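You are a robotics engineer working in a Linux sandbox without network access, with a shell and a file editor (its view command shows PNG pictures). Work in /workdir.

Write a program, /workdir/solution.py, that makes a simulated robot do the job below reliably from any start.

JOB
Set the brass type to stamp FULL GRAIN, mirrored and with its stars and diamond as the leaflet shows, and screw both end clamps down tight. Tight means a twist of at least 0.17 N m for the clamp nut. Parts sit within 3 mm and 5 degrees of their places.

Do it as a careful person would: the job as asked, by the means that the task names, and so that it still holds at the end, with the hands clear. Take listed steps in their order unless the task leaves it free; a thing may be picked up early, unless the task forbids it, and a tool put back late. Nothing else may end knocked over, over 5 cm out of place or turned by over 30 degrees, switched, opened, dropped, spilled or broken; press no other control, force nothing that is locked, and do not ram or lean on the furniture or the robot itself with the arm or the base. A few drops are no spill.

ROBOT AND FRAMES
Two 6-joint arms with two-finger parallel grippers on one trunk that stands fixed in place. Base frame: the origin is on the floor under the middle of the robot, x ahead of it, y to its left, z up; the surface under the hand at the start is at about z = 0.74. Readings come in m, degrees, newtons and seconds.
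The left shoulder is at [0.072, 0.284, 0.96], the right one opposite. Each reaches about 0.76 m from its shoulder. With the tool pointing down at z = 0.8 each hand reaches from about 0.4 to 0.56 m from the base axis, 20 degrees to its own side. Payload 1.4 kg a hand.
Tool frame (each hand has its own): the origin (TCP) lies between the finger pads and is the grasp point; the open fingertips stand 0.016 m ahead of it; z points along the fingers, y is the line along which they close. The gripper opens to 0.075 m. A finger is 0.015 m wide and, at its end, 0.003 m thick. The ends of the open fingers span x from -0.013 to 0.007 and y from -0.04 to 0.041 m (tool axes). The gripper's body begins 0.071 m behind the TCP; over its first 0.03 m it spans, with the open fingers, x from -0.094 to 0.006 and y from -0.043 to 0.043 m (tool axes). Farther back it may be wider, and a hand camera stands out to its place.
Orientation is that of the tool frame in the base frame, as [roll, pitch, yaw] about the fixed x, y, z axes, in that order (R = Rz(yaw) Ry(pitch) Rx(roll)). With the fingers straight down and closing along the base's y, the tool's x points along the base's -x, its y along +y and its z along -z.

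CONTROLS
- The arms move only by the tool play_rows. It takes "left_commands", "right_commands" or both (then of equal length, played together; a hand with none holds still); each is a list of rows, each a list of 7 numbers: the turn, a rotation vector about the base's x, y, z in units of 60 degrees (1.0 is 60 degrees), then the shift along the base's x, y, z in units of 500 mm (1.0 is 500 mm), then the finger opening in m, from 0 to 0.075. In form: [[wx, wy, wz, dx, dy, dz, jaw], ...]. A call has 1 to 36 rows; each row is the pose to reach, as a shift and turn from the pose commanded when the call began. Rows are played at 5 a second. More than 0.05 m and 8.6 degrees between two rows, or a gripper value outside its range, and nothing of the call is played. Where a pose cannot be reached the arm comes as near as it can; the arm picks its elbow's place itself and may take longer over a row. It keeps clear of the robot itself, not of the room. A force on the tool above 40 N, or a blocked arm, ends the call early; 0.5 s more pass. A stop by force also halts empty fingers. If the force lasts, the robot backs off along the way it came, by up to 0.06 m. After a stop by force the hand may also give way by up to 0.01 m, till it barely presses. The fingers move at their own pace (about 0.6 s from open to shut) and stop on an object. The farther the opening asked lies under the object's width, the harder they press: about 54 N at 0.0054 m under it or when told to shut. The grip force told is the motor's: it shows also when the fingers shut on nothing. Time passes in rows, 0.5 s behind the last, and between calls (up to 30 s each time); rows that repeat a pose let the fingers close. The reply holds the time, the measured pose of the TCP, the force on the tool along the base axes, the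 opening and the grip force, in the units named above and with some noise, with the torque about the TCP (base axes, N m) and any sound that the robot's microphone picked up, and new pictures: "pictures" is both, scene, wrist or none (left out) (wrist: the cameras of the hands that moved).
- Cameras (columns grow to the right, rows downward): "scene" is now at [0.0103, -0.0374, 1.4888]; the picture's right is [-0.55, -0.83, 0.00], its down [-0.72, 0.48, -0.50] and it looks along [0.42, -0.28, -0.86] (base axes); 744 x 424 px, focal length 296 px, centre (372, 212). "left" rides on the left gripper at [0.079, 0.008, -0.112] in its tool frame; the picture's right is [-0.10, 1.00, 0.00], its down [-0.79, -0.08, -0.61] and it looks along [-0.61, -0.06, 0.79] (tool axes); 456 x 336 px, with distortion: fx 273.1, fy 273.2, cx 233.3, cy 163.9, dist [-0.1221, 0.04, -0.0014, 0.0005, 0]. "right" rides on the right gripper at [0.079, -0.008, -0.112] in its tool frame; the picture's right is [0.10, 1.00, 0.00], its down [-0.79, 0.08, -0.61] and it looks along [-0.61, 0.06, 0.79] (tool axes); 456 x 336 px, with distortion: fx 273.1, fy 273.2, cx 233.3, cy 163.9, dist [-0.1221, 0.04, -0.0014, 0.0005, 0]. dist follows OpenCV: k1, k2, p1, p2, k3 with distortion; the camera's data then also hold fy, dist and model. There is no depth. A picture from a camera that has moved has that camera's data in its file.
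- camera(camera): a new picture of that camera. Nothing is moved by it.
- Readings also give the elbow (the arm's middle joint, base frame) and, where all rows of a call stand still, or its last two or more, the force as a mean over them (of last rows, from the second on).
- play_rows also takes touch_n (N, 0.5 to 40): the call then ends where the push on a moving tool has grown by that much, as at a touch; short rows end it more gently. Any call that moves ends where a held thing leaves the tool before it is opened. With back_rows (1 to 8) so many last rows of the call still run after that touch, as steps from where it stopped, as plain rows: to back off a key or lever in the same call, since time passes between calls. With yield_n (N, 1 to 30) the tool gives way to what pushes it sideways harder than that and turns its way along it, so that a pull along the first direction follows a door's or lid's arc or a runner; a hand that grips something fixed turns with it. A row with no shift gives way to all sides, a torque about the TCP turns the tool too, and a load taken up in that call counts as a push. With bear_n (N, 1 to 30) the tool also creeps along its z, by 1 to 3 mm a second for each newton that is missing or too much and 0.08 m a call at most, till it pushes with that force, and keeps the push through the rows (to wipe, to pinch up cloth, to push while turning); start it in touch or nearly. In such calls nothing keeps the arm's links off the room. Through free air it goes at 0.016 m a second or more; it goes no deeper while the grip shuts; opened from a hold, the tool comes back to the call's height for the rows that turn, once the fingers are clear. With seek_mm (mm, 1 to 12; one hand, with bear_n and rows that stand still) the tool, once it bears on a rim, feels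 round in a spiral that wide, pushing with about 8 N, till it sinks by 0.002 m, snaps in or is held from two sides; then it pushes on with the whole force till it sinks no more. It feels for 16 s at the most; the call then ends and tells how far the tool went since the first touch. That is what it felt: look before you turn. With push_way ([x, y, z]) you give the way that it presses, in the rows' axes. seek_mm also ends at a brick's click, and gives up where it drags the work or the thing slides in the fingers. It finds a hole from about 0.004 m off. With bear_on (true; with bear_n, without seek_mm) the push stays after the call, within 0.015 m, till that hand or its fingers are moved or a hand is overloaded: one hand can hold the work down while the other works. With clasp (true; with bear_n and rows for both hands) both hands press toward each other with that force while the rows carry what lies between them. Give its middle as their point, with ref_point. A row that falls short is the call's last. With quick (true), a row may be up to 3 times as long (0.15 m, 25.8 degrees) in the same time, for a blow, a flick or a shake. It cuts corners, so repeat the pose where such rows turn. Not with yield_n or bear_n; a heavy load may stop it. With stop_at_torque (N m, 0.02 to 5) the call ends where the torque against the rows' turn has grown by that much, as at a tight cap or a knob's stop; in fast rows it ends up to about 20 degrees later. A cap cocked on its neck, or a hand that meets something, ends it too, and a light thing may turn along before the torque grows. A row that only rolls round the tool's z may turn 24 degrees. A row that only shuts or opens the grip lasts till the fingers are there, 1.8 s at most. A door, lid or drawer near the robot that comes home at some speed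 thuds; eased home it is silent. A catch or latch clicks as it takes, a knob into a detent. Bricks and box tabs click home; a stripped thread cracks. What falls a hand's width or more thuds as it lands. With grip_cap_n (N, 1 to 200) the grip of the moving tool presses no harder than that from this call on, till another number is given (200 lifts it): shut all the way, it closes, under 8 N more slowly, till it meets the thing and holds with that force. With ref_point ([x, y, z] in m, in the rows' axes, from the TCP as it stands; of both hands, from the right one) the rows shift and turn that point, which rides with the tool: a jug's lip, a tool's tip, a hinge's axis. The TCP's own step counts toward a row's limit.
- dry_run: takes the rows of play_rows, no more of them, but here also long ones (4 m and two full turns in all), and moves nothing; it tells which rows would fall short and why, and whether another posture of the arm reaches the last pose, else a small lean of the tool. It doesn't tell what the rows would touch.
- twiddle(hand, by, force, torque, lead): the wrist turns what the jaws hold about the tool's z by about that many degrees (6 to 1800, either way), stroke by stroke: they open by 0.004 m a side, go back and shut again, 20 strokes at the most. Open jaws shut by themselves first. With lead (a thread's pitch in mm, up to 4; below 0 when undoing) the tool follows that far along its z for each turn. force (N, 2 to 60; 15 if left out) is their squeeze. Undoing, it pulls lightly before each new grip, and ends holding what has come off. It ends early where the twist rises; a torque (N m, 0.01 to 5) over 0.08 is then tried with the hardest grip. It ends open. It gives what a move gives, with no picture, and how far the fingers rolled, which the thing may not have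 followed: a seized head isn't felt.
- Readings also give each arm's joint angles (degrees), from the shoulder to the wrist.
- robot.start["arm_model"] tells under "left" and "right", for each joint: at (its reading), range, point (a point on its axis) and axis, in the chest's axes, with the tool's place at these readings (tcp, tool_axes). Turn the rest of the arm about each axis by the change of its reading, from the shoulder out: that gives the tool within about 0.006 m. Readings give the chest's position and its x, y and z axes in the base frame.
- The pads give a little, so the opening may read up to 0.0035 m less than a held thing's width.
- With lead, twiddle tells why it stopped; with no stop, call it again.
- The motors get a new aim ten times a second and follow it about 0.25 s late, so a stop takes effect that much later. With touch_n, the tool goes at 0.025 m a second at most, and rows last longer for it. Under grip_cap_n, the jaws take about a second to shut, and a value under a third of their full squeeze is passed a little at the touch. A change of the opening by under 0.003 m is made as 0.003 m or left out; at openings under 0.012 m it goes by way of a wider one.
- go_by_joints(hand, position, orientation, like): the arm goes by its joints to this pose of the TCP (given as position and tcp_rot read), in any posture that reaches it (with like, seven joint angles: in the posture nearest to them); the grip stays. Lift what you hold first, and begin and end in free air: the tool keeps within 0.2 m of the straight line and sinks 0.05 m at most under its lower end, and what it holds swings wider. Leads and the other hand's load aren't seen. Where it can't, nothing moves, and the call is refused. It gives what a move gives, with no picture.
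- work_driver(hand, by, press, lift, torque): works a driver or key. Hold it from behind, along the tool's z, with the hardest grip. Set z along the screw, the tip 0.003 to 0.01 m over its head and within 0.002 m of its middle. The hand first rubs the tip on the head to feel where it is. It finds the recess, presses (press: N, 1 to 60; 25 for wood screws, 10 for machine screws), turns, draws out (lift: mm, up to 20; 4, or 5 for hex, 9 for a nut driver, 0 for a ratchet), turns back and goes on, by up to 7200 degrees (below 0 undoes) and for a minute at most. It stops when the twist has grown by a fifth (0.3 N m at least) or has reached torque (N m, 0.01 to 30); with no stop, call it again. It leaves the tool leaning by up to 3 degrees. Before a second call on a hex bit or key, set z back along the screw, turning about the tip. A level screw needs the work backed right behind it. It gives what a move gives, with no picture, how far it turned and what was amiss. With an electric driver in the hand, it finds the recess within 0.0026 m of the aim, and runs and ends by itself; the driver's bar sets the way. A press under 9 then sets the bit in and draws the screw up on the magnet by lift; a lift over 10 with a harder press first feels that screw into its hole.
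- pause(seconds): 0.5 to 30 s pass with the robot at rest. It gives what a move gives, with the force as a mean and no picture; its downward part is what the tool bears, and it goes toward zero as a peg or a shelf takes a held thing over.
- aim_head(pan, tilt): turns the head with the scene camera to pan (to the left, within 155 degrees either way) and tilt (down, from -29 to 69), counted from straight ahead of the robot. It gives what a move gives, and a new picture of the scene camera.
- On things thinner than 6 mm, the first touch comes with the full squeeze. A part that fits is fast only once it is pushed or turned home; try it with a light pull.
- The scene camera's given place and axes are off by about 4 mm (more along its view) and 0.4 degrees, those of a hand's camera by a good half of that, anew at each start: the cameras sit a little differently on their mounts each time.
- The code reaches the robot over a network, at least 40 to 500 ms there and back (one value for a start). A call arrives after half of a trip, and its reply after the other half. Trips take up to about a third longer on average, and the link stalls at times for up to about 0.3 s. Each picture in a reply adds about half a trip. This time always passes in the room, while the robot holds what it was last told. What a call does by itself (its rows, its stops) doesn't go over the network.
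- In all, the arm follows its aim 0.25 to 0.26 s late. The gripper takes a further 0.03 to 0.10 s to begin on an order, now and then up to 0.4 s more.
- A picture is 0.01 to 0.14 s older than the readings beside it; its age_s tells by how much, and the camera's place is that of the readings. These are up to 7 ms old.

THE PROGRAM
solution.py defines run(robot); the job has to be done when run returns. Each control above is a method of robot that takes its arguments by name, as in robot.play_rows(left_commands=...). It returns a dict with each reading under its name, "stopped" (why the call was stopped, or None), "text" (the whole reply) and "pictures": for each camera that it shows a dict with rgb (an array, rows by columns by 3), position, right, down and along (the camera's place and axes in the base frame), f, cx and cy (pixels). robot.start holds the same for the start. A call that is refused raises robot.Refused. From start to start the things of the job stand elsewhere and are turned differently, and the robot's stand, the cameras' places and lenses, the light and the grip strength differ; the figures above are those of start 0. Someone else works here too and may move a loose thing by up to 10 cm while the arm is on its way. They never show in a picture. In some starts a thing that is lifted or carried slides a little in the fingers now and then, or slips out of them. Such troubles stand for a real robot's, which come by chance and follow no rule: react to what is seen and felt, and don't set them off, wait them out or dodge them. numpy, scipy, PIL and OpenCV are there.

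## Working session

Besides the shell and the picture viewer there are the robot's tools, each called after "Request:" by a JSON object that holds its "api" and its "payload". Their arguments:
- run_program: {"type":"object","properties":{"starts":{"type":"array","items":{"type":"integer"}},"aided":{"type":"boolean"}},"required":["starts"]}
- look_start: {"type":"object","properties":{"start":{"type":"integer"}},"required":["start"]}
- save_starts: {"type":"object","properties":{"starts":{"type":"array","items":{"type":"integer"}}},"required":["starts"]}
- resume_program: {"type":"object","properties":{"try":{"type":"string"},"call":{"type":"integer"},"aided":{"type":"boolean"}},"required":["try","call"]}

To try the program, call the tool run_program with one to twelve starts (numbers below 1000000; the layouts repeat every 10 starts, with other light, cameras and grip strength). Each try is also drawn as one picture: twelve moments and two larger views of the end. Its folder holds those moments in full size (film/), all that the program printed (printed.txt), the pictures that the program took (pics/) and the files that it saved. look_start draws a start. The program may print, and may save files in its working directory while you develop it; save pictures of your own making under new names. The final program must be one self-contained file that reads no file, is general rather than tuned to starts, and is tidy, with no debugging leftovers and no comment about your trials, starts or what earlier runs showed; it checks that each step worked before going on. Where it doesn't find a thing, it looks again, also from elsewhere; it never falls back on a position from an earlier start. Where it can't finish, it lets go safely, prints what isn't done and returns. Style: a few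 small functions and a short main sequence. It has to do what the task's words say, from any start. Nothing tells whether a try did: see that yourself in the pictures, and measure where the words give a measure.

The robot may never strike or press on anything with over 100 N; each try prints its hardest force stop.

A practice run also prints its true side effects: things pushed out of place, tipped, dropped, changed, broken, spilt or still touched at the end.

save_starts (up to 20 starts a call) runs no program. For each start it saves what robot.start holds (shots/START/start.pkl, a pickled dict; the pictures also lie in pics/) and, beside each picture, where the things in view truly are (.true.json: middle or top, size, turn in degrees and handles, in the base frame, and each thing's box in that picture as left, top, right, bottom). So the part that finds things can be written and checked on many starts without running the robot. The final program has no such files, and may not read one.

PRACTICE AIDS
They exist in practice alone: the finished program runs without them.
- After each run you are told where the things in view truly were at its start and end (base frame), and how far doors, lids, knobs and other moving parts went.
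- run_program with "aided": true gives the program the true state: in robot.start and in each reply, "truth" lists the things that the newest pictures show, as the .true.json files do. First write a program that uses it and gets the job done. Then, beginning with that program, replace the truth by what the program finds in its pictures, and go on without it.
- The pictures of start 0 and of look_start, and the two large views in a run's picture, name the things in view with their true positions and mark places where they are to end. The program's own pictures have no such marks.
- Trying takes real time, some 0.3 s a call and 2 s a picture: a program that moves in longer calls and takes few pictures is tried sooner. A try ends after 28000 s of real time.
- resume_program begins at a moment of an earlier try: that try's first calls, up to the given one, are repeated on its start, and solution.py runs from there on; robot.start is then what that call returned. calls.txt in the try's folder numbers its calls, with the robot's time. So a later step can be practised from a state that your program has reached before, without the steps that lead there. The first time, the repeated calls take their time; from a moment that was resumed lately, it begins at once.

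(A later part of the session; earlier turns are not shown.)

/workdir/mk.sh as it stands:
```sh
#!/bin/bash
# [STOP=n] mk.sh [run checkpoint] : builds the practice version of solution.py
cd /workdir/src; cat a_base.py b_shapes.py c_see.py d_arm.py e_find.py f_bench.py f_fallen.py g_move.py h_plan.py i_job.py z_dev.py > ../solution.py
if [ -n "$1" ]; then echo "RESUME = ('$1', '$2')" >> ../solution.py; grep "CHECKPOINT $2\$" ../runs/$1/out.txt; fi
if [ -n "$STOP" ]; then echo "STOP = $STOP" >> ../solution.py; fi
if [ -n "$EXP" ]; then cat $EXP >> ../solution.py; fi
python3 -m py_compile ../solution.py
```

```bash
cd /workdir/src; cat h_plan.py z_dev.py
```

```text
# ---------------------------------------------------------------- planning grasps

Grasp = namedtuple('Grasp', 'merit arm hold width')  # The hold is the pose of the tool in the frame of the part.
JAW_ROOM = 11  # How much wider than a part the fingers open round it.
UPRIGHT = 8  # A part that leans by more has to be stood up first.
YAWS, PITCHES = box(range(0, 360, 15), range(0, 360, 4), [0]).T[:2]  # All the ways to turn the hand to a part.
TURNS = spin(2, YAWS) @ spin(1, PITCHES) @ DOWN


@functools.cache
def holds(shape, way):
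    """The holds with the hand turned one way, how well the pads cover the part in each, and its width between them."""
    frame = shift(*shape.solids[0].mean(0)) @ spin(2, YAWS[way])
    width = round(np.ptp(apply(inv(frame), shape.solids[0])[:, 1]))
    turn, face = spin(1, PITCHES[way]) @ DOWN, box(np.arange(-12.5, 13), [0], np.arange(-14.5, 15))
    offsets, cover = box(np.arange(-14, 22.), [0], np.arange(-22, 6, 1.5)), []
    for side in 1, -1:
        touched = face[shape.distance(apply(frame, face + (0, side * (width / 2 - 1.2), 0))) < 0]
        x, _, z = np.moveaxis(apply(inv(turn), touched) - offsets[:, None], -1, 0)
        area = ((x < PAD_FRONT - .5) & (z < TIP - .5) & (z > -11) & (x > PAD_BACK + .5 + .92 * (z - TIP))).sum(1)
        cover.append(area / np.clip(.45 * len(touched), 1, 80))
    if shape is SHAPES['nut'] and PITCHES[way] == 0:
        cover.append(2 * (offsets[:, 0] == 0))
    tools = np.tile(frame @ turn, (len(offsets), 1, 1))
    tools[:, :3, 3] = apply(frame @ turn, offsets)
    tips = apply(tools, box((PAD_BACK, PAD_FRONT), (-width / 2 - 4, width / 2 + 4), [TIP]))
    cover = np.min(cover, 0) * (shape.distance(tips.reshape(-1, 3)).reshape(-1, 4).min(1) > 2.5)
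    return tools[cover > .4], cover[cover > .4], width


def fallen(place):
    """Whether a part at this pose does not stand upright on the table."""
    return tilt(place) > UPRIGHT or place[2, 3] > TABLE_Z + 4


def turn_in_jaws(shape, grasp, opening):
    """The least turn about its middle that makes a part as narrow as the jaws are now; None if none does."""
    if shape is SHAPES['lump']:
        return np.eye(4)
    middle = shift(*shape.solids[0].mean(0))
    for angle in sorted(range(-75, 76, 3), key=abs):
        turn = middle @ spin(2, angle) @ inv(middle)
        if -1 < np.ptp(apply(inv(grasp.hold) @ turn, shape.solids[0])[:, 1]) - opening < (3 if angle == 0 else 1.6):
            return turn


class Station:
    """A pose at which a part is taken or put, and how well each way to hold it works there."""

    def __init__(self, arms, part, place, reliefs, rise, allowed=True):
        self.part, self.place, self.reliefs, self.known = part, place, reliefs, {}
        tools = place @ shift(*part.shape.solids[0].mean(0)) @ TURNS @ shift(z=-11)
        usable = (tools[:, 2, 2] < -.47) & (abs(tools[:, 2, 1]) < .6) & allowed
        if tilt(place) > UPRIGHT and part.name != 'nut':
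            usable &= YAWS % 90 == 0
        self.ease = np.full((len(arms), len(TURNS)), -99.0)
        for ease, arm in zip(self.ease, arms):
            least = np.minimum(*(leeway(arm.angles(shift(z=up) @ tools[usable])) for up in (0, rise)))
            ease[usable] = np.where(least > -6, np.minimum(least / 20, np.minimum(least / 4, .6)) - tools[usable, 2, 2] - 1.6 - .1 * arm.parked, -99)

    def room(self, way):
        """What it costs each hold of this way that the hand comes close to things."""
        if way not in self.known:
            tools, _, width = holds(self.part.shape, way)
            tools, points = self.place @ tools, hand_points(width - 1, width + JAW_ROOM)
            cost = np.full(len(tools), -99.0)
            free = np.flatnonzero(self.reliefs[0].room(tools, points[::7]) > 2.5)
            for relief, room, toll in zip(self.reliefs[::-1], (3.5, 2.5, 2.5), (0, -.3, -1.2)):
                clear = relief.room(tools[free], points) > room
                cost[free[clear]], free = toll, free[~clear]
            self.known[way] = cost
        return self.known[way]


def best_grasp(arms, one, other, least):
    """The best grasp that works at two stations, if it has more than the least merit."""
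    bounds = np.minimum(one.ease, other.ease) + 1.1 - .5 * (YAWS % 90 > 0) * (one.part.name != 'nut')
    found = None
    for k, way in zip(*np.unravel_index(np.argsort(-bounds, None), bounds.shape)):
        if bounds[k, way] < least + .02:
            break
        tools, cover, width = holds(one.part.shape, way)
        merit = bounds[k, way] - 1.1 + np.minimum(cover, .9 + np.minimum(cover, 2) / 10)
        for station in one, other:
            if merit.max(initial=-99) > least:
                merit = merit + station.room(way)
        if merit.max(initial=-99) > least:
            least = merit.max()
            found = Grasp(least, arms[k], tools[merit.argmax()], width)
    return found


def free_spots(bench, others):
    """Spots of the table with room round them, those in front of the holder first."""
    spots = box(range(-200, 301, 25), range(-200, 126, 25), [0])
    spots = apply(bench.holder.at(), spots[np.argsort(norm(spots - (30, -110, 0), axis=1))])
    relief, chosen = Relief(others, 40), []
    for x, y, _ in spots:
        if relief.room(shift(x, y, TABLE_Z), np.zeros((1, 3))) == 0 and all(norm(spot - (x, y)) > 60 for spot in chosen):
            chosen.append(np.array([x, y]))
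    return chosen[:8]


NUT_JAW, SWEEP_STEP = 33, 8


def longest_sweep(bench, arms, nut):
    """The arm that can turn a nut the farthest in one stroke, and the holds along that stroke."""
    relief, runs = Relief([thing for thing in bench.things if thing is not nut], 1), []
    for lean, arm in itertools.product((0, 14, -14), arms):
        sweep = shift(z=17) @ spin(2, -SWEEP_STEP * np.arange(720 // SWEEP_STEP)) @ spin(1, lean) @ DOWN @ shift(z=-11)
        tools = shift(z=TABLE_Z + BASE_TOP + FOOT - nut.at()[2, 3]) @ nut.at() @ sweep
        usable = (relief.room(tools, hand_points(24, NUT_JAW)) > 0) & (leeway(arm.angles(tools)) > 2)
        runs += [(len(sweep[run]) - 3 * arm.parked - abs(lean) / 2, arm, sweep[run]) for run, in find_objects(label(usable)[0])]
    if not runs:
        raise Trouble('no hand can turn the nut')
    return max(runs, key=lambda run: run[0])[1:]


def spare_place(bench, arm):
    """A free place on the table where this arm can put what it holds."""
    lying = arm.held.shape.resting(arm.tool @ arm.held.at())
    places = [shift(*spot) @ spin(2, yaw) @ lying for spot in free_spots(bench, bench.things) for yaw in range(0, 360, 30)]
    tools = np.array(places) @ inv(arm.held.at())
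    room = Relief(bench.things, 6).room(tools, hand_points(arm.opening, arm.opening + JAW_ROOM))
    return places[np.argmax(np.minimum(leeway(arm.angles(tools)), 15) + 5 * np.minimum(room, 0))]


def plan(bench, arms, part, goals, allowed=True, floor=0):
    """The next move of a part, if any: the grasp, where to, and whether that is one of its goals or a spot for a new grasp."""
    others = [thing for thing in bench.things if thing is not part]
    ideal = bench.belief.x.copy()  # At a goal, the row gives way to the new part till each type is in its place.
    ideal[[slot for thing in others if thing.base for slot in thing.own]] = 0
    loose, close = [Relief(others, margin) for margin in (2.5, 6)], [Relief(others, margin, floor, ideal) for margin in (.6, 2)]
    here, lying = Station(arms, part, part.at(), [Relief(others, .6), *loose], 20), part.shape.resting(part.at())
    ends = [Station(arms, part, goal, close, 45, allowed) for goal in goals]
    least, choice = -2.5, None
    for end in ends:
        if grasp := best_grasp(arms, here, end, least):
            least, choice = grasp.merit, (grasp, end.place, True)
    least += .35
    for spot in free_spots(bench, others):
        if least > .7 - .5 * (tilt(lying) > UPRIGHT):
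            break
        for yaw in range(0, 360 if tilt(lying) > UPRIGHT else PERIOD[part.name], 15):
            stage = Station(arms, part, shift(*spot) @ spin(2, yaw) @ lying, loose, 35)
            first = best_grasp(arms, here, stage, least)
            for second in filter(None, (first and best_grasp(arms, end, stage, least) for end in ends)):
                if min(first.merit, second.merit) > least:
                    least, choice = min(first.merit, second.merit) + .05, (first, stage.place, False)
    return choice


def plan_righting(bench, arms, part):
    """The next move of a fallen part: it is put down so near to upright, or else to its side, that it tips there."""
    spots = free_spots(bench, [thing for thing in bench.things if thing is not part])[:2]
    for lean, least, most in (12, 0, 103), (70, 66, 161), (102, 98, 180):
        if least <= tilt(part.at()) <= most:
            leaning = [part.shape.laid((spin(2, side) @ spin(1, lean))[:3, 2]) for side in range(0, 360, 90)]
            goals = [shift(*spot) @ spin(2, yaw) @ one for spot in spots for yaw in range(0, 360, 30) for one in leaning]
            if choice := plan(bench, arms, part, goals):
                return *choice[:2], False


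def plan_drag(bench, arms, middle):
    """The arm and the pose with which to press on or behind a part round a point, and the way with the most room for it."""
    holder = bench.holder.at()
    paths = middle + apply(spin(2, heading(holder) + np.arange(0, 360, 15)), box(range(5, 61, 5), [0], [0]))
    blocked = np.maximum(9 - Relief(bench.things, 6).room(np.eye(4), paths[:, :, None]), 0).sum(1)
    way = unit(paths[np.argmin(blocked + norm(paths[:, -1] - apply(holder, np.array([30, -110, 0])), axis=1) / 8), 0] - middle)
    relief, turns, options = Relief(bench.things, 1.5), TURNS[TURNS[:, 2, 2] < -.6] @ shift(-1.75, 0, -TIP), []
    for behind, arm in itertools.product(range(0, 16, 3), arms):
        ends = [shift(*middle + way * step + (0, 0, 5 - behind / 3)) @ turns for step in (-behind, 30)]
        merit = behind / 15 - turns[:, 2, 2] + sum(
            np.minimum(relief.room(end, hand_points(0, 0)), 0) + np.minimum(leeway(arm.angles(end)), 10) / 20 for end in ends)
        options.append((merit.max(), arm, ends[0][merit.argmax()], way * (30 + behind)))
    merit, *drag = max(options, key=lambda option: option[0])
    if merit < 0:
        raise Trouble('a part lies where no hand gets at it')
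    return drag

# ================================================================ development harness
import pickle, time, traceback, os, sys
np.set_printoptions(precision=2, suppress=True, linewidth=200)
DEV = dict(truth={}, n=0, calls=0, log=None, last=None, out='.', pics=True)
def log(*a):
    DEV['log'].write(f"[{DEV['calls']}] " + ' '.join(map(str, a)) + '\n'); DEV['log'].flush()
def tname(n):
    return {'end clamp': 'clamp', 'clamp nut': 'nut', 'star type': 'star', 'diamond type': 'diamond'}.get(n, n[7].upper() if n.startswith('letter') else n)
def truth_pose(t):
    return shift(t['centre'][0] * 1000, t['centre'][1] * 1000, t['foot_top_z'][0] * 1000) @ spin(2, t['yaw'])
class Recorder:
    def __init__(s, robot, old=()):
        s.robot, s.calls, s.old, s.Refused = robot, [], list(old), getattr(robot, 'Refused', RuntimeError)
        s.start = s.old.pop(0)[2] if s.old else robot.start
        s.calls.append(('start', {}, dict(s.start)))
    def __getattr__(s, name):
        def f(**k):
            DEV['calls'] += 1
            if s.old:
                n, k0, r = s.old.pop(0)
                if n != name: raise SystemExit(f'replay mismatch {n} {name} at {DEV["calls"]}')
            elif s.robot is None: raise SystemExit('end of replay')
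            else: r = dict(getattr(s.robot, name)(**k))
            s.calls.append((name, k, r))
            if r.get('truth'): DEV['last'] = r['truth']
            if r.get('stopped'): log('  STOPPED', name, r['stopped'])
            return r
        return f
def overlay(view, things, s=2):
    im = np.clip(view.colour * .6, 0, 1)[:250, :, ::-1] ** (1 / 2.2)
    im = cv2.resize((im * 255).astype(np.uint8), None, fx=s, fy=s, interpolation=cv2.INTER_CUBIC)
    for t in things:
        if t.arm not in (None, view.arm) or t.name in ('chest', 'surroundings'): continue
        P = view.relative(t, t.belief.x)
        for u in edges(view, t.shape, P, view.bodies(things, t))[0]:
            cv2.circle(im, tuple(((u + .5) * s - .5).round().astype(int)), 0, (0, 255, 0) if t.seen else (0, 0, 255), -1)
        m = apply(P, t.shape.middle)
        if m[2] > 30 and t.shape.radius < 40: cv2.putText(im, t.name, tuple(np.int32(view.pixels(m[None])[0] * s + (14, -14))), 0, .5, (255, 0, 0) if t.seen else (0, 0, 255), 1)
    cv2.putText(im, str(DEV['calls']), (4, 16), 0, .6, (0, 0, 255), 2)
    return im
def versus(thing, truths):
    if thing.name not in PARTS: return ''
    P = thing.arm.tool @ thing.at() if thing.arm else thing.at()
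    mid = apply(P, np.array([0, 0, {'nut': 11, 'clamp': 17}.get(thing.name, 11.5)]))
    c = [(norm(d), d, t) for t in truths or () if tname(t['name']) == thing.name for d in [mid - np.multiply(t['centre'], 1000)]]
    if not c: return ''
    _, d, t = min(c, key=lambda c: c[0]); p = PERIOD[thing.name]
    return f"({d[0]:.1f},{d[1]:.1f},{d[2]:.1f},y{(heading(P) - t['yaw'] + p / 2) % p - p / 2:.0f},t{np.degrees(np.arccos(min(1, P[2, 2]))):.0f}/{t['tilt']})"
_observe = Bench.observe
def observe(self, view):
    t0, old = time.process_time(), list(self.things)
    _observe(self, view)
    log('look', view.arm.side, f'{time.process_time() - t0:.1f}s', ' '.join(('+' if t not in old else '') + t.name + ('*' if t.arm else '') + ('' if t.seen else '?') + versus(t, DEV['last']) for t in self.things if t.seen is not None and (t.seen is False or t not in old or t.arm or t.name == 'holder' or DEV.get('all'))),
        *['-' + t.name for t in old if t not in self.things])
    if DEV['pics']: cv2.imwrite(f"{DEV['out']}/o{DEV['calls']:04d}.jpg", overlay(view, self.things))
Bench.observe = observe
def report(job):
    H = job.bench.holder.at()
    for t in job.bench.things: log(t.name, six(inv(H) @ t.at()))
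    for a in job.arms: log(a.side, a.belief.x[a.slots])
RESUME = STOP = None
def checkpoint(job, tag=None):
    B, tag = job.bench, tag or len(job.placed)
    things = [dict(vars(t), belief=None, shape=[k for k, v in SHAPES.items() if v is t.shape][0], arm=t.arm and t.arm.side, base=bool(t.base)) for t in B.things]
    arms = [{k: v for k, v in vars(a).items() if k not in ('belief', 'robot', 'bench', 'reply', 'held')} for a in job.arms]
    pickle.dump((B.belief.x, B.belief.cov, B.hints, things, arms, job.placed, DEV['calls']), open(f"{DEV['out']}/ck{tag}.pkl", 'wb'))
    log('CHECKPOINT', tag)
    if tag == STOP: raise KeyError('stop')
_recover = Job.recover
def recover(job):
    checkpoint(job, f"t{DEV['calls']}")
    _recover(job)
Job.recover = recover
def restore(job):
    if not RESUME: return False
    B = job.bench
    B.belief.x, B.belief.cov, B.hints, things, arms, job.placed, DEV['calls'] = pickle.load(open(f'/workdir/runs/{RESUME[0]}/ck{RESUME[1]}.pkl', 'rb'))
    B.things = []
    for a, d in zip(job.arms, arms): vars(a).update(d)
    for d in things:
        t = Thing.__new__(Thing); vars(t).update(d); t.belief, t.shape = B.belief, SHAPES[t.shape or t.name]; B.things.append(t)
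        if t.arm:
            t.arm = job.arms[t.arm == 'left']; t.arm.held = t
            if t.arm.opening < 2 or 'left the tool' in (job.robot.start.get('stopped') or ''): B.lose(t); t.arm.held = None
    B.holder = B.named('holder')[0]; job.able = [a for a in job.arms if a.calibrated]
    for t in B.things: t.base = B.holder if t.base else None
    if 'experiment' in globals() and not experiment(job): raise KeyError('experiment over')
    if str(RESUME[1]).startswith('t'): _attempt(job, _recover, job)
    return True
_attempt = Job.attempt
def attempt(job, action, *arguments):
    if action == job.prepare:
        job.placed, job.index = [], 0
        if restore(job): return
    if action != job.fit_part: return _attempt(job, action, *arguments)
    job.index += 1
    if job.index > len(job.placed):
        checkpoint(job)
        _attempt(job, action, *arguments)
        job.placed.append(arguments[0])
Job.attempt = attempt
_run = run
def run(robot, old=()):
    DEV['log'] = open(DEV['out'] + '/out.txt', 'w')
    rec = Recorder(robot, old)
    try: _run(rec)
    except Hopeless as e: log('HOPELESS', e); print('HOPELESS', e)
    except Exception: log(traceback.format_exc()[-700:]); print(traceback.format_exc()[-100:])
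    finally:
        if robot is not None: pickle.dump(rec.calls, open('calls.pkl', 'wb'))
```

```bash
cd /workdir/src; cat i_job.py
```

```text
# ---------------------------------------------------------------- the job

LOOSE, SNUG = (1.8, 1.3, 3.5, 1.2, 1.2, 1.2), (1, 1, 2.5, 1, 1, 1)  # How well to aim before lowering a part.
TIGHT = .25  # In N m: the twist asked for, the wrist's own friction and a margin.


class Job:
    def __init__(self, robot):
        self.robot, self.bench, self.able, self.tried = robot, Bench(), [], []
        self.arms = [Arm(robot, self.bench, side) for side in ('right', 'left')]

    def use(self, arm):
        for other in self.arms:
            if other is not arm:
                other.park()
        return arm

    def prepare(self):
        for arm in self.arms:
            arm.measure_mount(self.robot.start['pictures'][arm.side])
        self.survey()
        self.calibrate_arms()

    def calibrate_arms(self):
        self.able = [arm for arm in self.arms[::-1] if self.calibrate(arm)][::-1]
        if not self.able:
            raise Trouble('no hand camera makes out the holder')

    def calibrate(self, arm):
        """Looks at the whole holder from postures that differ as much as they can, till three looks agree."""
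        holder, postures, agreed, arm.calibrated = self.bench.holder, [], 0, False
        for distance in 310, 270, 240, 330, 290, 250, 310, 270, 240:
            tools = np.array([tool for _, tool in arm.vantages((holder.at() @ shift(z=WALL_TOP))[:3, 3], [distance], [0], (-.2, -.3))])
            if not len(tools):
                continue
            corners = apply(inv(tools @ arm.nominal_mount) @ holder.at(), holder.shape.at[::10])
            side, row = abs(corners[..., 0]) / corners[..., 2], corners[..., 1] / corners[..., 2]
            framed = ((side < .75) & (row > -.52) & (row < np.where(side < .2, .2, -.05))).mean(1)
            q = arm.angles(tools)
            k = np.argmax(300 * framed + np.min([norm(q - old, axis=1) for old in postures] + [100 - np.arange(len(q))], 0))
            postures.append(q[k])
            self.use(arm).travel(tools[k])
            if not agreed:
                arm.forget()
            arm.look()
            agreed = agreed + 1 if holder.seen else 0
            if agreed == 3:
                arm.calibrated = True
                return True

    def inspect(self, spot, face=(0, 0, 1)):
        """Looks at a spot with the camera that gets the best view of it, if one can."""
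        room = Relief([self.bench.holder, *self.bench.named('board')], 12).room(np.eye(4), spot[None])
        spot = spot + (0, 0, max(0, 3 - room))
        options = [(merit - 3 * arm.parked, arm, tool) for arm in self.able
                   for merit, tool in arm.vantages(spot, (170, 210, 260), (-.35, 0, .35), (-.25, -.4), face)[:3]]
        for _, arm, tool in sorted(options, key=lambda option: -option[0]):
            if arm.route(tool) is not None:
                self.use(arm).travel(tool)
                return arm.look()

    def examine(self, view, spot, warm):
        """Looks at a patch from all round, to find out whether a missing part has fallen there, and how."""
        bench, sights = self.bench, [sight(self.bench, view, warm)]
        for side in range(0, 360, 90):
            if bench.missing() and (view := self.inspect(spot, .75 * (spin(2, side) @ spin(1, 60))[:3, 2])):
                sights.append(sight(bench, view, warm))
        names = [name for name in sorted(bench.missing()) if is_warm(name) == warm]
        middle, votes = triangulate(sights, spot)
        log('VOTES', middle, votes, len(sights))
        if len(sights) < 3 or votes < 1.5 or not 0 < len(names) < 3:
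            return
        cover, place, name = max(((*fallen_pose(sights, name, middle), name) for name in names), key=lambda found: found[0])
        log('FALLEN', name, cover, place[:3, 3], place[2, :3], heading(place))
        if cover > .65 and far(place[:3, 3], [thing.at()[:3, 3] for thing in bench.named(name)]):
            bench.things.append(Thing(bench.belief, name, place, [2, 2, .7, 2, 2, 3]))
        else:
            self.dislodge(middle)

    def dislodge(self, middle):
        """Takes whatever lies round a point to a free spot; where the fingers don't fit round it, draws it out."""
        bench, middle = self.bench, np.r_[middle[:2], max(middle[2], TABLE_Z + 7)]
        lump = Thing(bench.belief, 'lump', shift(*middle) @ spin(2, heading(bench.holder.at())), [0] * 6)
        goals = [shift(*spot, TABLE_Z + 25) @ spin(2, yaw) for spot in free_spots(bench, bench.things)[:3] for yaw in range(0, 360, 30)]
        if move := plan(bench, self.able, lump, goals):
            grasp, place, _ = move
            log('DISLODGE', grasp.arm.side, grasp.merit, grasp.hold[:3, 3], tilt(grasp.hold @ DOWN), heading(grasp.hold))
            bench.things.append(lump)
            self.pick(lump, grasp)
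            self.set_down(grasp.arm, place)
        else:
            self.drag(*plan_drag(bench, self.able, middle))

    def drag(self, arm, tool, way):
        """Sets the shut fingers on or behind a part, and draws it along."""
        log('DRAG', arm.side, tool[:3, 3], tilt(tool @ DOWN), way)
        self.bench.hints.insert(0, apply(tool, np.array([0, 0, TIP])) + way)
        arm.jaw = 0
        self.use(arm).travel(arm.over(tool, 45))
        arm.look()
        arm.settle(shift(z=20) @ tool, 1.5)
        arm.bear(16)
        log('pressing', between(tool, arm.tool))
        arm.bear(2, way)
        log('dragged', between(tool, arm.tool))
        self.retreat(arm)

    def park(self):
        for arm in self.arms:
            arm.park()

    def survey(self):
        """Takes in the table with the scene camera, and turns the head if it doesn't find what it needs."""
        self.park()
        for pan in None, -20, 10, -45, 35:
            reply = self.robot.camera(camera='scene') if pan is None else self.robot.aim_head(pan=pan, tilt=55)
            if self.bench.overview(reply['pictures']['scene']):
                return
        raise Trouble('the holder, the board or the leaflet is not to be seen')

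    def search(self):
        """Looks at patches that nothing explains, and then all over the table, till all parts are known."""
        bench = self.bench
        for more in None, self.survey, bench.doubt_everything:
            aimed, examined = [], []
            if more and bench.missing():
                more()
            while bench.missing() and (fresh := [spot for spot in bench.hints if far(spot, aimed)]):
                aimed.append(spot := fresh[0])
                view = self.inspect(spot)
                dark = bench.holder.shape.distance(apply(inv(bench.holder.at()), spot[None]))[0] < 12  # Steel doesn't show there.
                for point, warm in bench.patches + [(spot, False)] * int(dark) if view else ():
                    if norm(point - spot) < 45 and warm in map(is_warm, bench.missing()) and far(point, examined):
                        examined.append(point)
                        self.examine(view, point, warm)
        if bench.missing():
            raise Hopeless(f'{", ".join(sorted(bench.missing()))} not found')

    def pick(self, part, grasp):
        """Takes a part, and tells by how much the jaws have turned it."""
        arm, name, expected = self.use(grasp.arm), part.name, part.at()
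        arm.jaw = grasp.width + JAW_ROOM
        arm.travel(arm.over(expected @ grasp.hold, 50))
        for height, within in (26, 2.5), (0, 1.5), (0, 1.5):
            part.loosen(np.diag([.5, .5, 0, 0, 0, .5]))
            arm.look()
            if not part.seen and height > 0 and not fallen(expected):
                self.bench.lose(part)
            if part not in self.bench.named(name) or norm(between(expected, part.at())) > 10:
                raise Trouble(f'the {name} is not where it was')
            arm.settle(shift(z=height) @ part.at() @ grasp.hold, within)
        miss = between(inv(grasp.hold), inv(arm.tool) @ part.at())
        if norm(miss[:3]) > 6:
            raise Trouble(f'the hand does not get to the {name}')
        arm.grip(0)
        turn = turn_in_jaws(part.shape, grasp, arm.opening)
        log('grip error', miss, 'opening', arm.opening, grasp.width, turn is not None and round(heading(turn)))
        if turn is None:
            self.bench.lose(part)
            raise Trouble(f'the fingers missed the {name}')
        part.put(nudged(inv(grasp.hold), miss * (1, 0, 1, 0, 1, 0)) @ turn, [.6, .4, .6, .5, .5, .5], arm)
        if name != 'nut' and 5 < heading(grasp.hold @ spin(2, 90)) % 90 < 85:
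            part.loosen([[0, 0, 0, *10 * grasp.hold[2, :3]]])
        arm.held, self.tried = part, []
        log('holding', six(part.at()))
        arm.line(shift(z=25) @ arm.tool, 10)
        arm.look()
        log('in hand', bool(part.seen), six(part.at()))
        return turn

    def release(self, arm, place, sigma, base=None):
        part, arm.held = arm.held, None
        if fallen(place):
            self.bench.lose(part)
        part.put(place, sigma, base=base)
        self.retreat(arm)

    def retreat(self, arm):
        """Lifts the hand clear, open unless it carries a part."""
        arm.grip(0 if arm.held else arm.opening + JAW_ROOM)
        arm.line(arm.over(arm.tool, 30), 8)
        arm.look()

    def set_down(self, arm, place):
        part = arm.held
        arm.travel(shift(z=30) @ place @ inv(part.at()))
        arm.look()
        arm.line(shift(z=8) @ place @ inv(part.at()), 8)
        arm.bear(6)
        log('set down', between(place, arm.tool @ part.at()))
        if between(place, arm.tool @ part.at())[2] > 8:
            place = arm.tool @ part.at()
        self.release(arm, place, [3, 3, .1, .05, .05, 2 * (part.name != 'nut')])

    def offset(self, arm, goal):
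        return between(goal, inv(self.bench.holder.at()) @ arm.tool @ arm.held.at())

    def tool_for(self, arm, goal):
        return self.bench.holder.at() @ goal @ inv(arm.held.at())

    def align(self, arm, goal, within=LOOSE):
        """Brings the held part to a pose in the holder's frame, by sight."""
        for leniency in np.maximum(1, np.linspace(-.2, 1.8, 11)):
            arm.look()
            error = self.offset(arm, goal)
            log('align', error)
            if self.bench.holder.seen and (abs(error) / leniency < within).all():
                return
            arm.settle(self.tool_for(arm, goal), .3, 1)
        raise Trouble(f'the {arm.held.name} cannot be brought over its place')

    def lower(self, arm, goal, height, entry, within=LOOSE):
        """Lowers the held part from a height over its goal till it bears; again if it stays on the entry."""
        aim = shift(z=height) @ goal
        for _ in range(4):
            self.align(arm, aim, within)
            arm.bear(height)
            log('down', self.offset(arm, goal), arm.reply[arm.side + '_contact_force'])
            if self.offset(arm, goal)[2] < entry:
                return
            arm.look()
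            error = self.offset(arm, goal)
            aim = shift(*-.7 * error[:2]) @ aim
            arm.line(shift(z=max(height - error[2], 6)) @ arm.tool, 5)
        raise Trouble(f'the {arm.held.name} does not go down into its place')

    def hover(self, arm, goal):
        arm.travel(self.tool_for(arm, shift(z=12) @ goal))
        arm.held.loosen(np.diag([.3, .1, .3, .1, .3, .1]))
        arm.look()
        arm.settle(self.tool_for(arm, shift(z=2) @ goal), tries=1)

    def confirm(self, part):
        """Makes sure that a part is to be seen where it was put; a clamp is looked at from its outer end."""
        for lean in 0, 30, -30:
            if not part.seen:
                side = part.at() @ spin(0, lean) @ spin(1, 55 * (part.name == 'clamp'))
                self.inspect(apply(part.at(), part.shape.solids[0].mean(0)), .9 * side[:3, 2])
        if not part.seen:
            self.bench.lose(part)
            raise Trouble(f'the {part.name} is not in its place')

    def seat_type(self, arm, goal):
        part, holder, beside = arm.held, self.bench.holder, shift(-5.5) @ goal
        self.hover(arm, shift(z=29) @ beside)
        self.lower(arm, beside, 29, 4)
        floor = arm.tool[2, 3]
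        for _ in range(8):
            error, lift = self.offset(arm, goal), np.clip(floor + 1 - arm.tool[2, 3], -1, 2)
            log('slide', error, arm.reply[arm.side + '_contact_force'])
            if error[0] > -.3:
                break
            arm.line(shift(*holder.at()[:3, 0] * (.4 - .7 * error[0]) + (0, 0, lift)) @ arm.tool, .8)
        for other in self.bench.things:
            if other.base:
                other.loosen([[1, 0, 0, 0, 0, 0]])
        self.release(arm, goal, [1.5, .3, .2, .5, .5, 1], holder)
        log('placed', bool(part.seen), between(goal, inv(holder.at()) @ part.at()))

    def seat_clamp(self, arm, goal):
        """Pushes the row together with the clamp, lowers that over its stud and lets it slide home."""
        part, holder, height = arm.held, self.bench.holder, STUD_TOP - BASE_TOP - SLIDE + 6
        self.hover(arm, shift(z=height) @ goal @ shift(7))
        self.align(arm, shift(z=height) @ goal @ shift(7))
        self.lower(arm, goal, height, 1, SNUG)
        self.release(arm, shift(z=-SLIDE) @ goal, [.3, .3, 1, 3, 1, 1], holder)
        log('placed', bool(part.seen), between(shift(z=-SLIDE) @ goal, inv(holder.at()) @ part.at()))

    def seat_nut(self, arm, goal):
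        start = shift(z=THREAD_TOP - BASE_TOP - FOOT) @ goal
        self.hover(arm, shift(z=17) @ start)
        self.lower(arm, start, 17, 6, SNUG)
        self.release(arm, start, [.2, .2, .5, .1, .1, 0], self.bench.holder)

    def tighten(self, nut):
        """Turns a nut stroke by stroke, till two strokes in a row end with the full twist."""
        arm, sweep = longest_sweep(self.bench, self.able, nut)
        log('sweep', arm.side, len(sweep), nut.seen)
        arm.jaw, tight = NUT_JAW, 0
        self.use(arm).travel(arm.over(nut.at() @ sweep[0], 30))
        arm.look()
        arm.settle(shift(z=16) @ nut.at() @ sweep[0], 1.5)
        for _ in range(9 * 360 // SWEEP_STEP // len(sweep) + 3):
            end, twist = self.stroke(arm, nut, sweep)
            tight = tight + 1 if twist > TIGHT else 0
            if tight == 2:
                log('TIGHT', twist, nut.guess[2, 3])
                return self.retreat(arm)
            arm.follow(nut.at() @ sweep[end::-2])
        raise Hopeless('the nut does not get tight')

    def stroke(self, arm, nut, sweep):
        """Takes the nut, turns it bit by bit and lets it go. Tells where in the sweep that was, and with what twist."""
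        arm.look()
        arm.settle(nut.at() @ sweep[0], 1.5, 3)
        log('stroke from', between(nut.at() @ sweep[0], arm.tool)[:3])
        arm.grip(0)
        if abs(arm.opening - 24) > 2:
            self.retreat(arm)
            self.confirm(nut)
            raise Trouble('the fingers missed the nut')
        for bit in np.array_split(range(len(sweep)), max(1, len(sweep) // 7)):
            arm.follow(nut.at() @ sweep[[*bit, bit[-1]]])
            if (twist := arm.twist) > TIGHT:
                break
        log('stroke', between(nut.at() @ sweep[bit[-1]], arm.tool), 'z', round(nut.guess[2, 3], 1), twist, bool(nut.seen), arm.reply[arm.side + '_grasp_force'])
        nut.guess[2, 3] = max(nut.guess[2, 3] - bit[-1] * SWEEP_STEP / 360, BASE_TOP + FOOT)
        arm.grip(NUT_JAW)
        return bit[-1], twist

    def recover(self):
        """Gets both hands empty and clear of the table."""
        for arm in self.arms:
            if not arm.parked:
                self.retreat(arm)
            if arm.held:
                self.set_down(arm, spare_place(self.bench, arm))
        for lump in self.bench.named('lump'):
            self.bench.lose(lump)

    def attempt(self, action, *arguments):
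        """Does a step, and begins it anew after a mishap; after several, the arms are measured anew."""
        for again in range(9):
            try:
                if again:
                    self.recover()
                if again in (4, 7) and self.bench.holder:
                    self.calibrate_arms()
                return action(*arguments)
            except (Trouble, self.robot.Refused) as trouble:
                log('TROUBLE', trouble)
                reason = trouble
        raise Hopeless(reason)

    def fetch(self, name, goal):
        """Gets a part into a hand, held so that it can go to its goal."""
        bench, square = self.bench, PITCHES == 0 if name == 'nut' else YAWS % 180 == 0
        for _ in range(6):
            self.search()
            part = max((part for part in bench.named(name) if not part.base), key=lambda part: fallen(part.at()))
            holder = bench.holder.at()
            goals = [holder @ goal @ spin(2, turn) for turn in range(0, 360, PERIOD[name])]
            move = plan_righting(bench, self.able, part) if fallen(part.at()) else plan(bench, self.able, part, goals, square, 41 * (name == 'clamp'))
            middle = apply(part.at(), part.shape.solids[0].mean(0))
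            self.tried.append(middle)
            if not move or sum(norm(middle - old) < 25 for old in self.tried) > 3:
                bench.lose(part)
                self.dislodge(middle)
                continue
            grasp, place, final = move
            log('PLAN', name, grasp.arm.side, f'merit {grasp.merit:.2f} width {grasp.width}', 'tilt', round(tilt(part.at() @ grasp.hold @ DOWN)), round(tilt(place @ grasp.hold @ DOWN)), grasp.hold[:3, 3], 'final' if final else six(inv(holder) @ place))
            turn = self.pick(part, grasp)
            if final:
                return grasp.arm, inv(holder) @ place
            self.set_down(grasp.arm, place @ turn if tilt(place) < UPRIGHT else place)
        raise Trouble(f'the {name} cannot be held the right way')

    def seated(self, name, goal):
        place = self.bench.holder.at() @ goal
        return [part for part in self.bench.named(name) if part.base and norm((part.at() - place)[:2, 3]) < 6.5]

    def fit_part(self, name, goal):
        if not self.seated(name, goal):
            {'clamp': self.seat_clamp, 'nut': self.seat_nut}.get(name, self.seat_type)(*self.fetch(name, goal))
        for part in self.seated(name, goal):
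            if name == 'nut':
                self.tighten(part)
            else:
                self.confirm(part)


def steps():
    """The parts in their order, with their places in the holder's frame."""
    edge = sum(TYPES[name][0] for name in TEXT) / 2
    for name in TEXT:
        yield name, shift(edge - TYPES[name][0] / 2, 0, FLOOR)
        edge -= TYPES[name][0]
    for end in 0, 180:
        yield 'clamp', spin(2, end) @ shift(STUD - HOLE, 0, BASE_TOP + SLIDE)
    for end in 0, 180:
        yield 'nut', spin(2, end) @ shift(STUD, 0, BASE_TOP + FOOT)


def run(robot):
    job, todo = Job(robot), list(steps())
    try:
        job.attempt(job.prepare)
        while todo:
            job.attempt(job.fit_part, *todo[0])
            del todo[0]
        log('FINISHED')
    except Hopeless as reason:
        log('HOPELESS', reason)
        print(f'Not set in the holder: {", ".join(name for name, _ in todo)}; {reason}.')
    try:
        job.attempt(job.recover)
        job.attempt(job.park)
    except Hopeless as reason:
        print(f'The hands are not parked: {reason}.')
```

```bash
cd /workdir; ./mk.sh; tail -3 solution.py; df -h . | tail -1; du -sh runs
```

```text
    except Exception: log(traceback.format_exc()[-700:]); print(traceback.format_exc()[-100:])
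    finally:
        if robot is not None: pickle.dump(rec.calls, open('calls.pkl', 'wb'))
/dev/vda        252G   14G   68G  17% /
12G	runs
```

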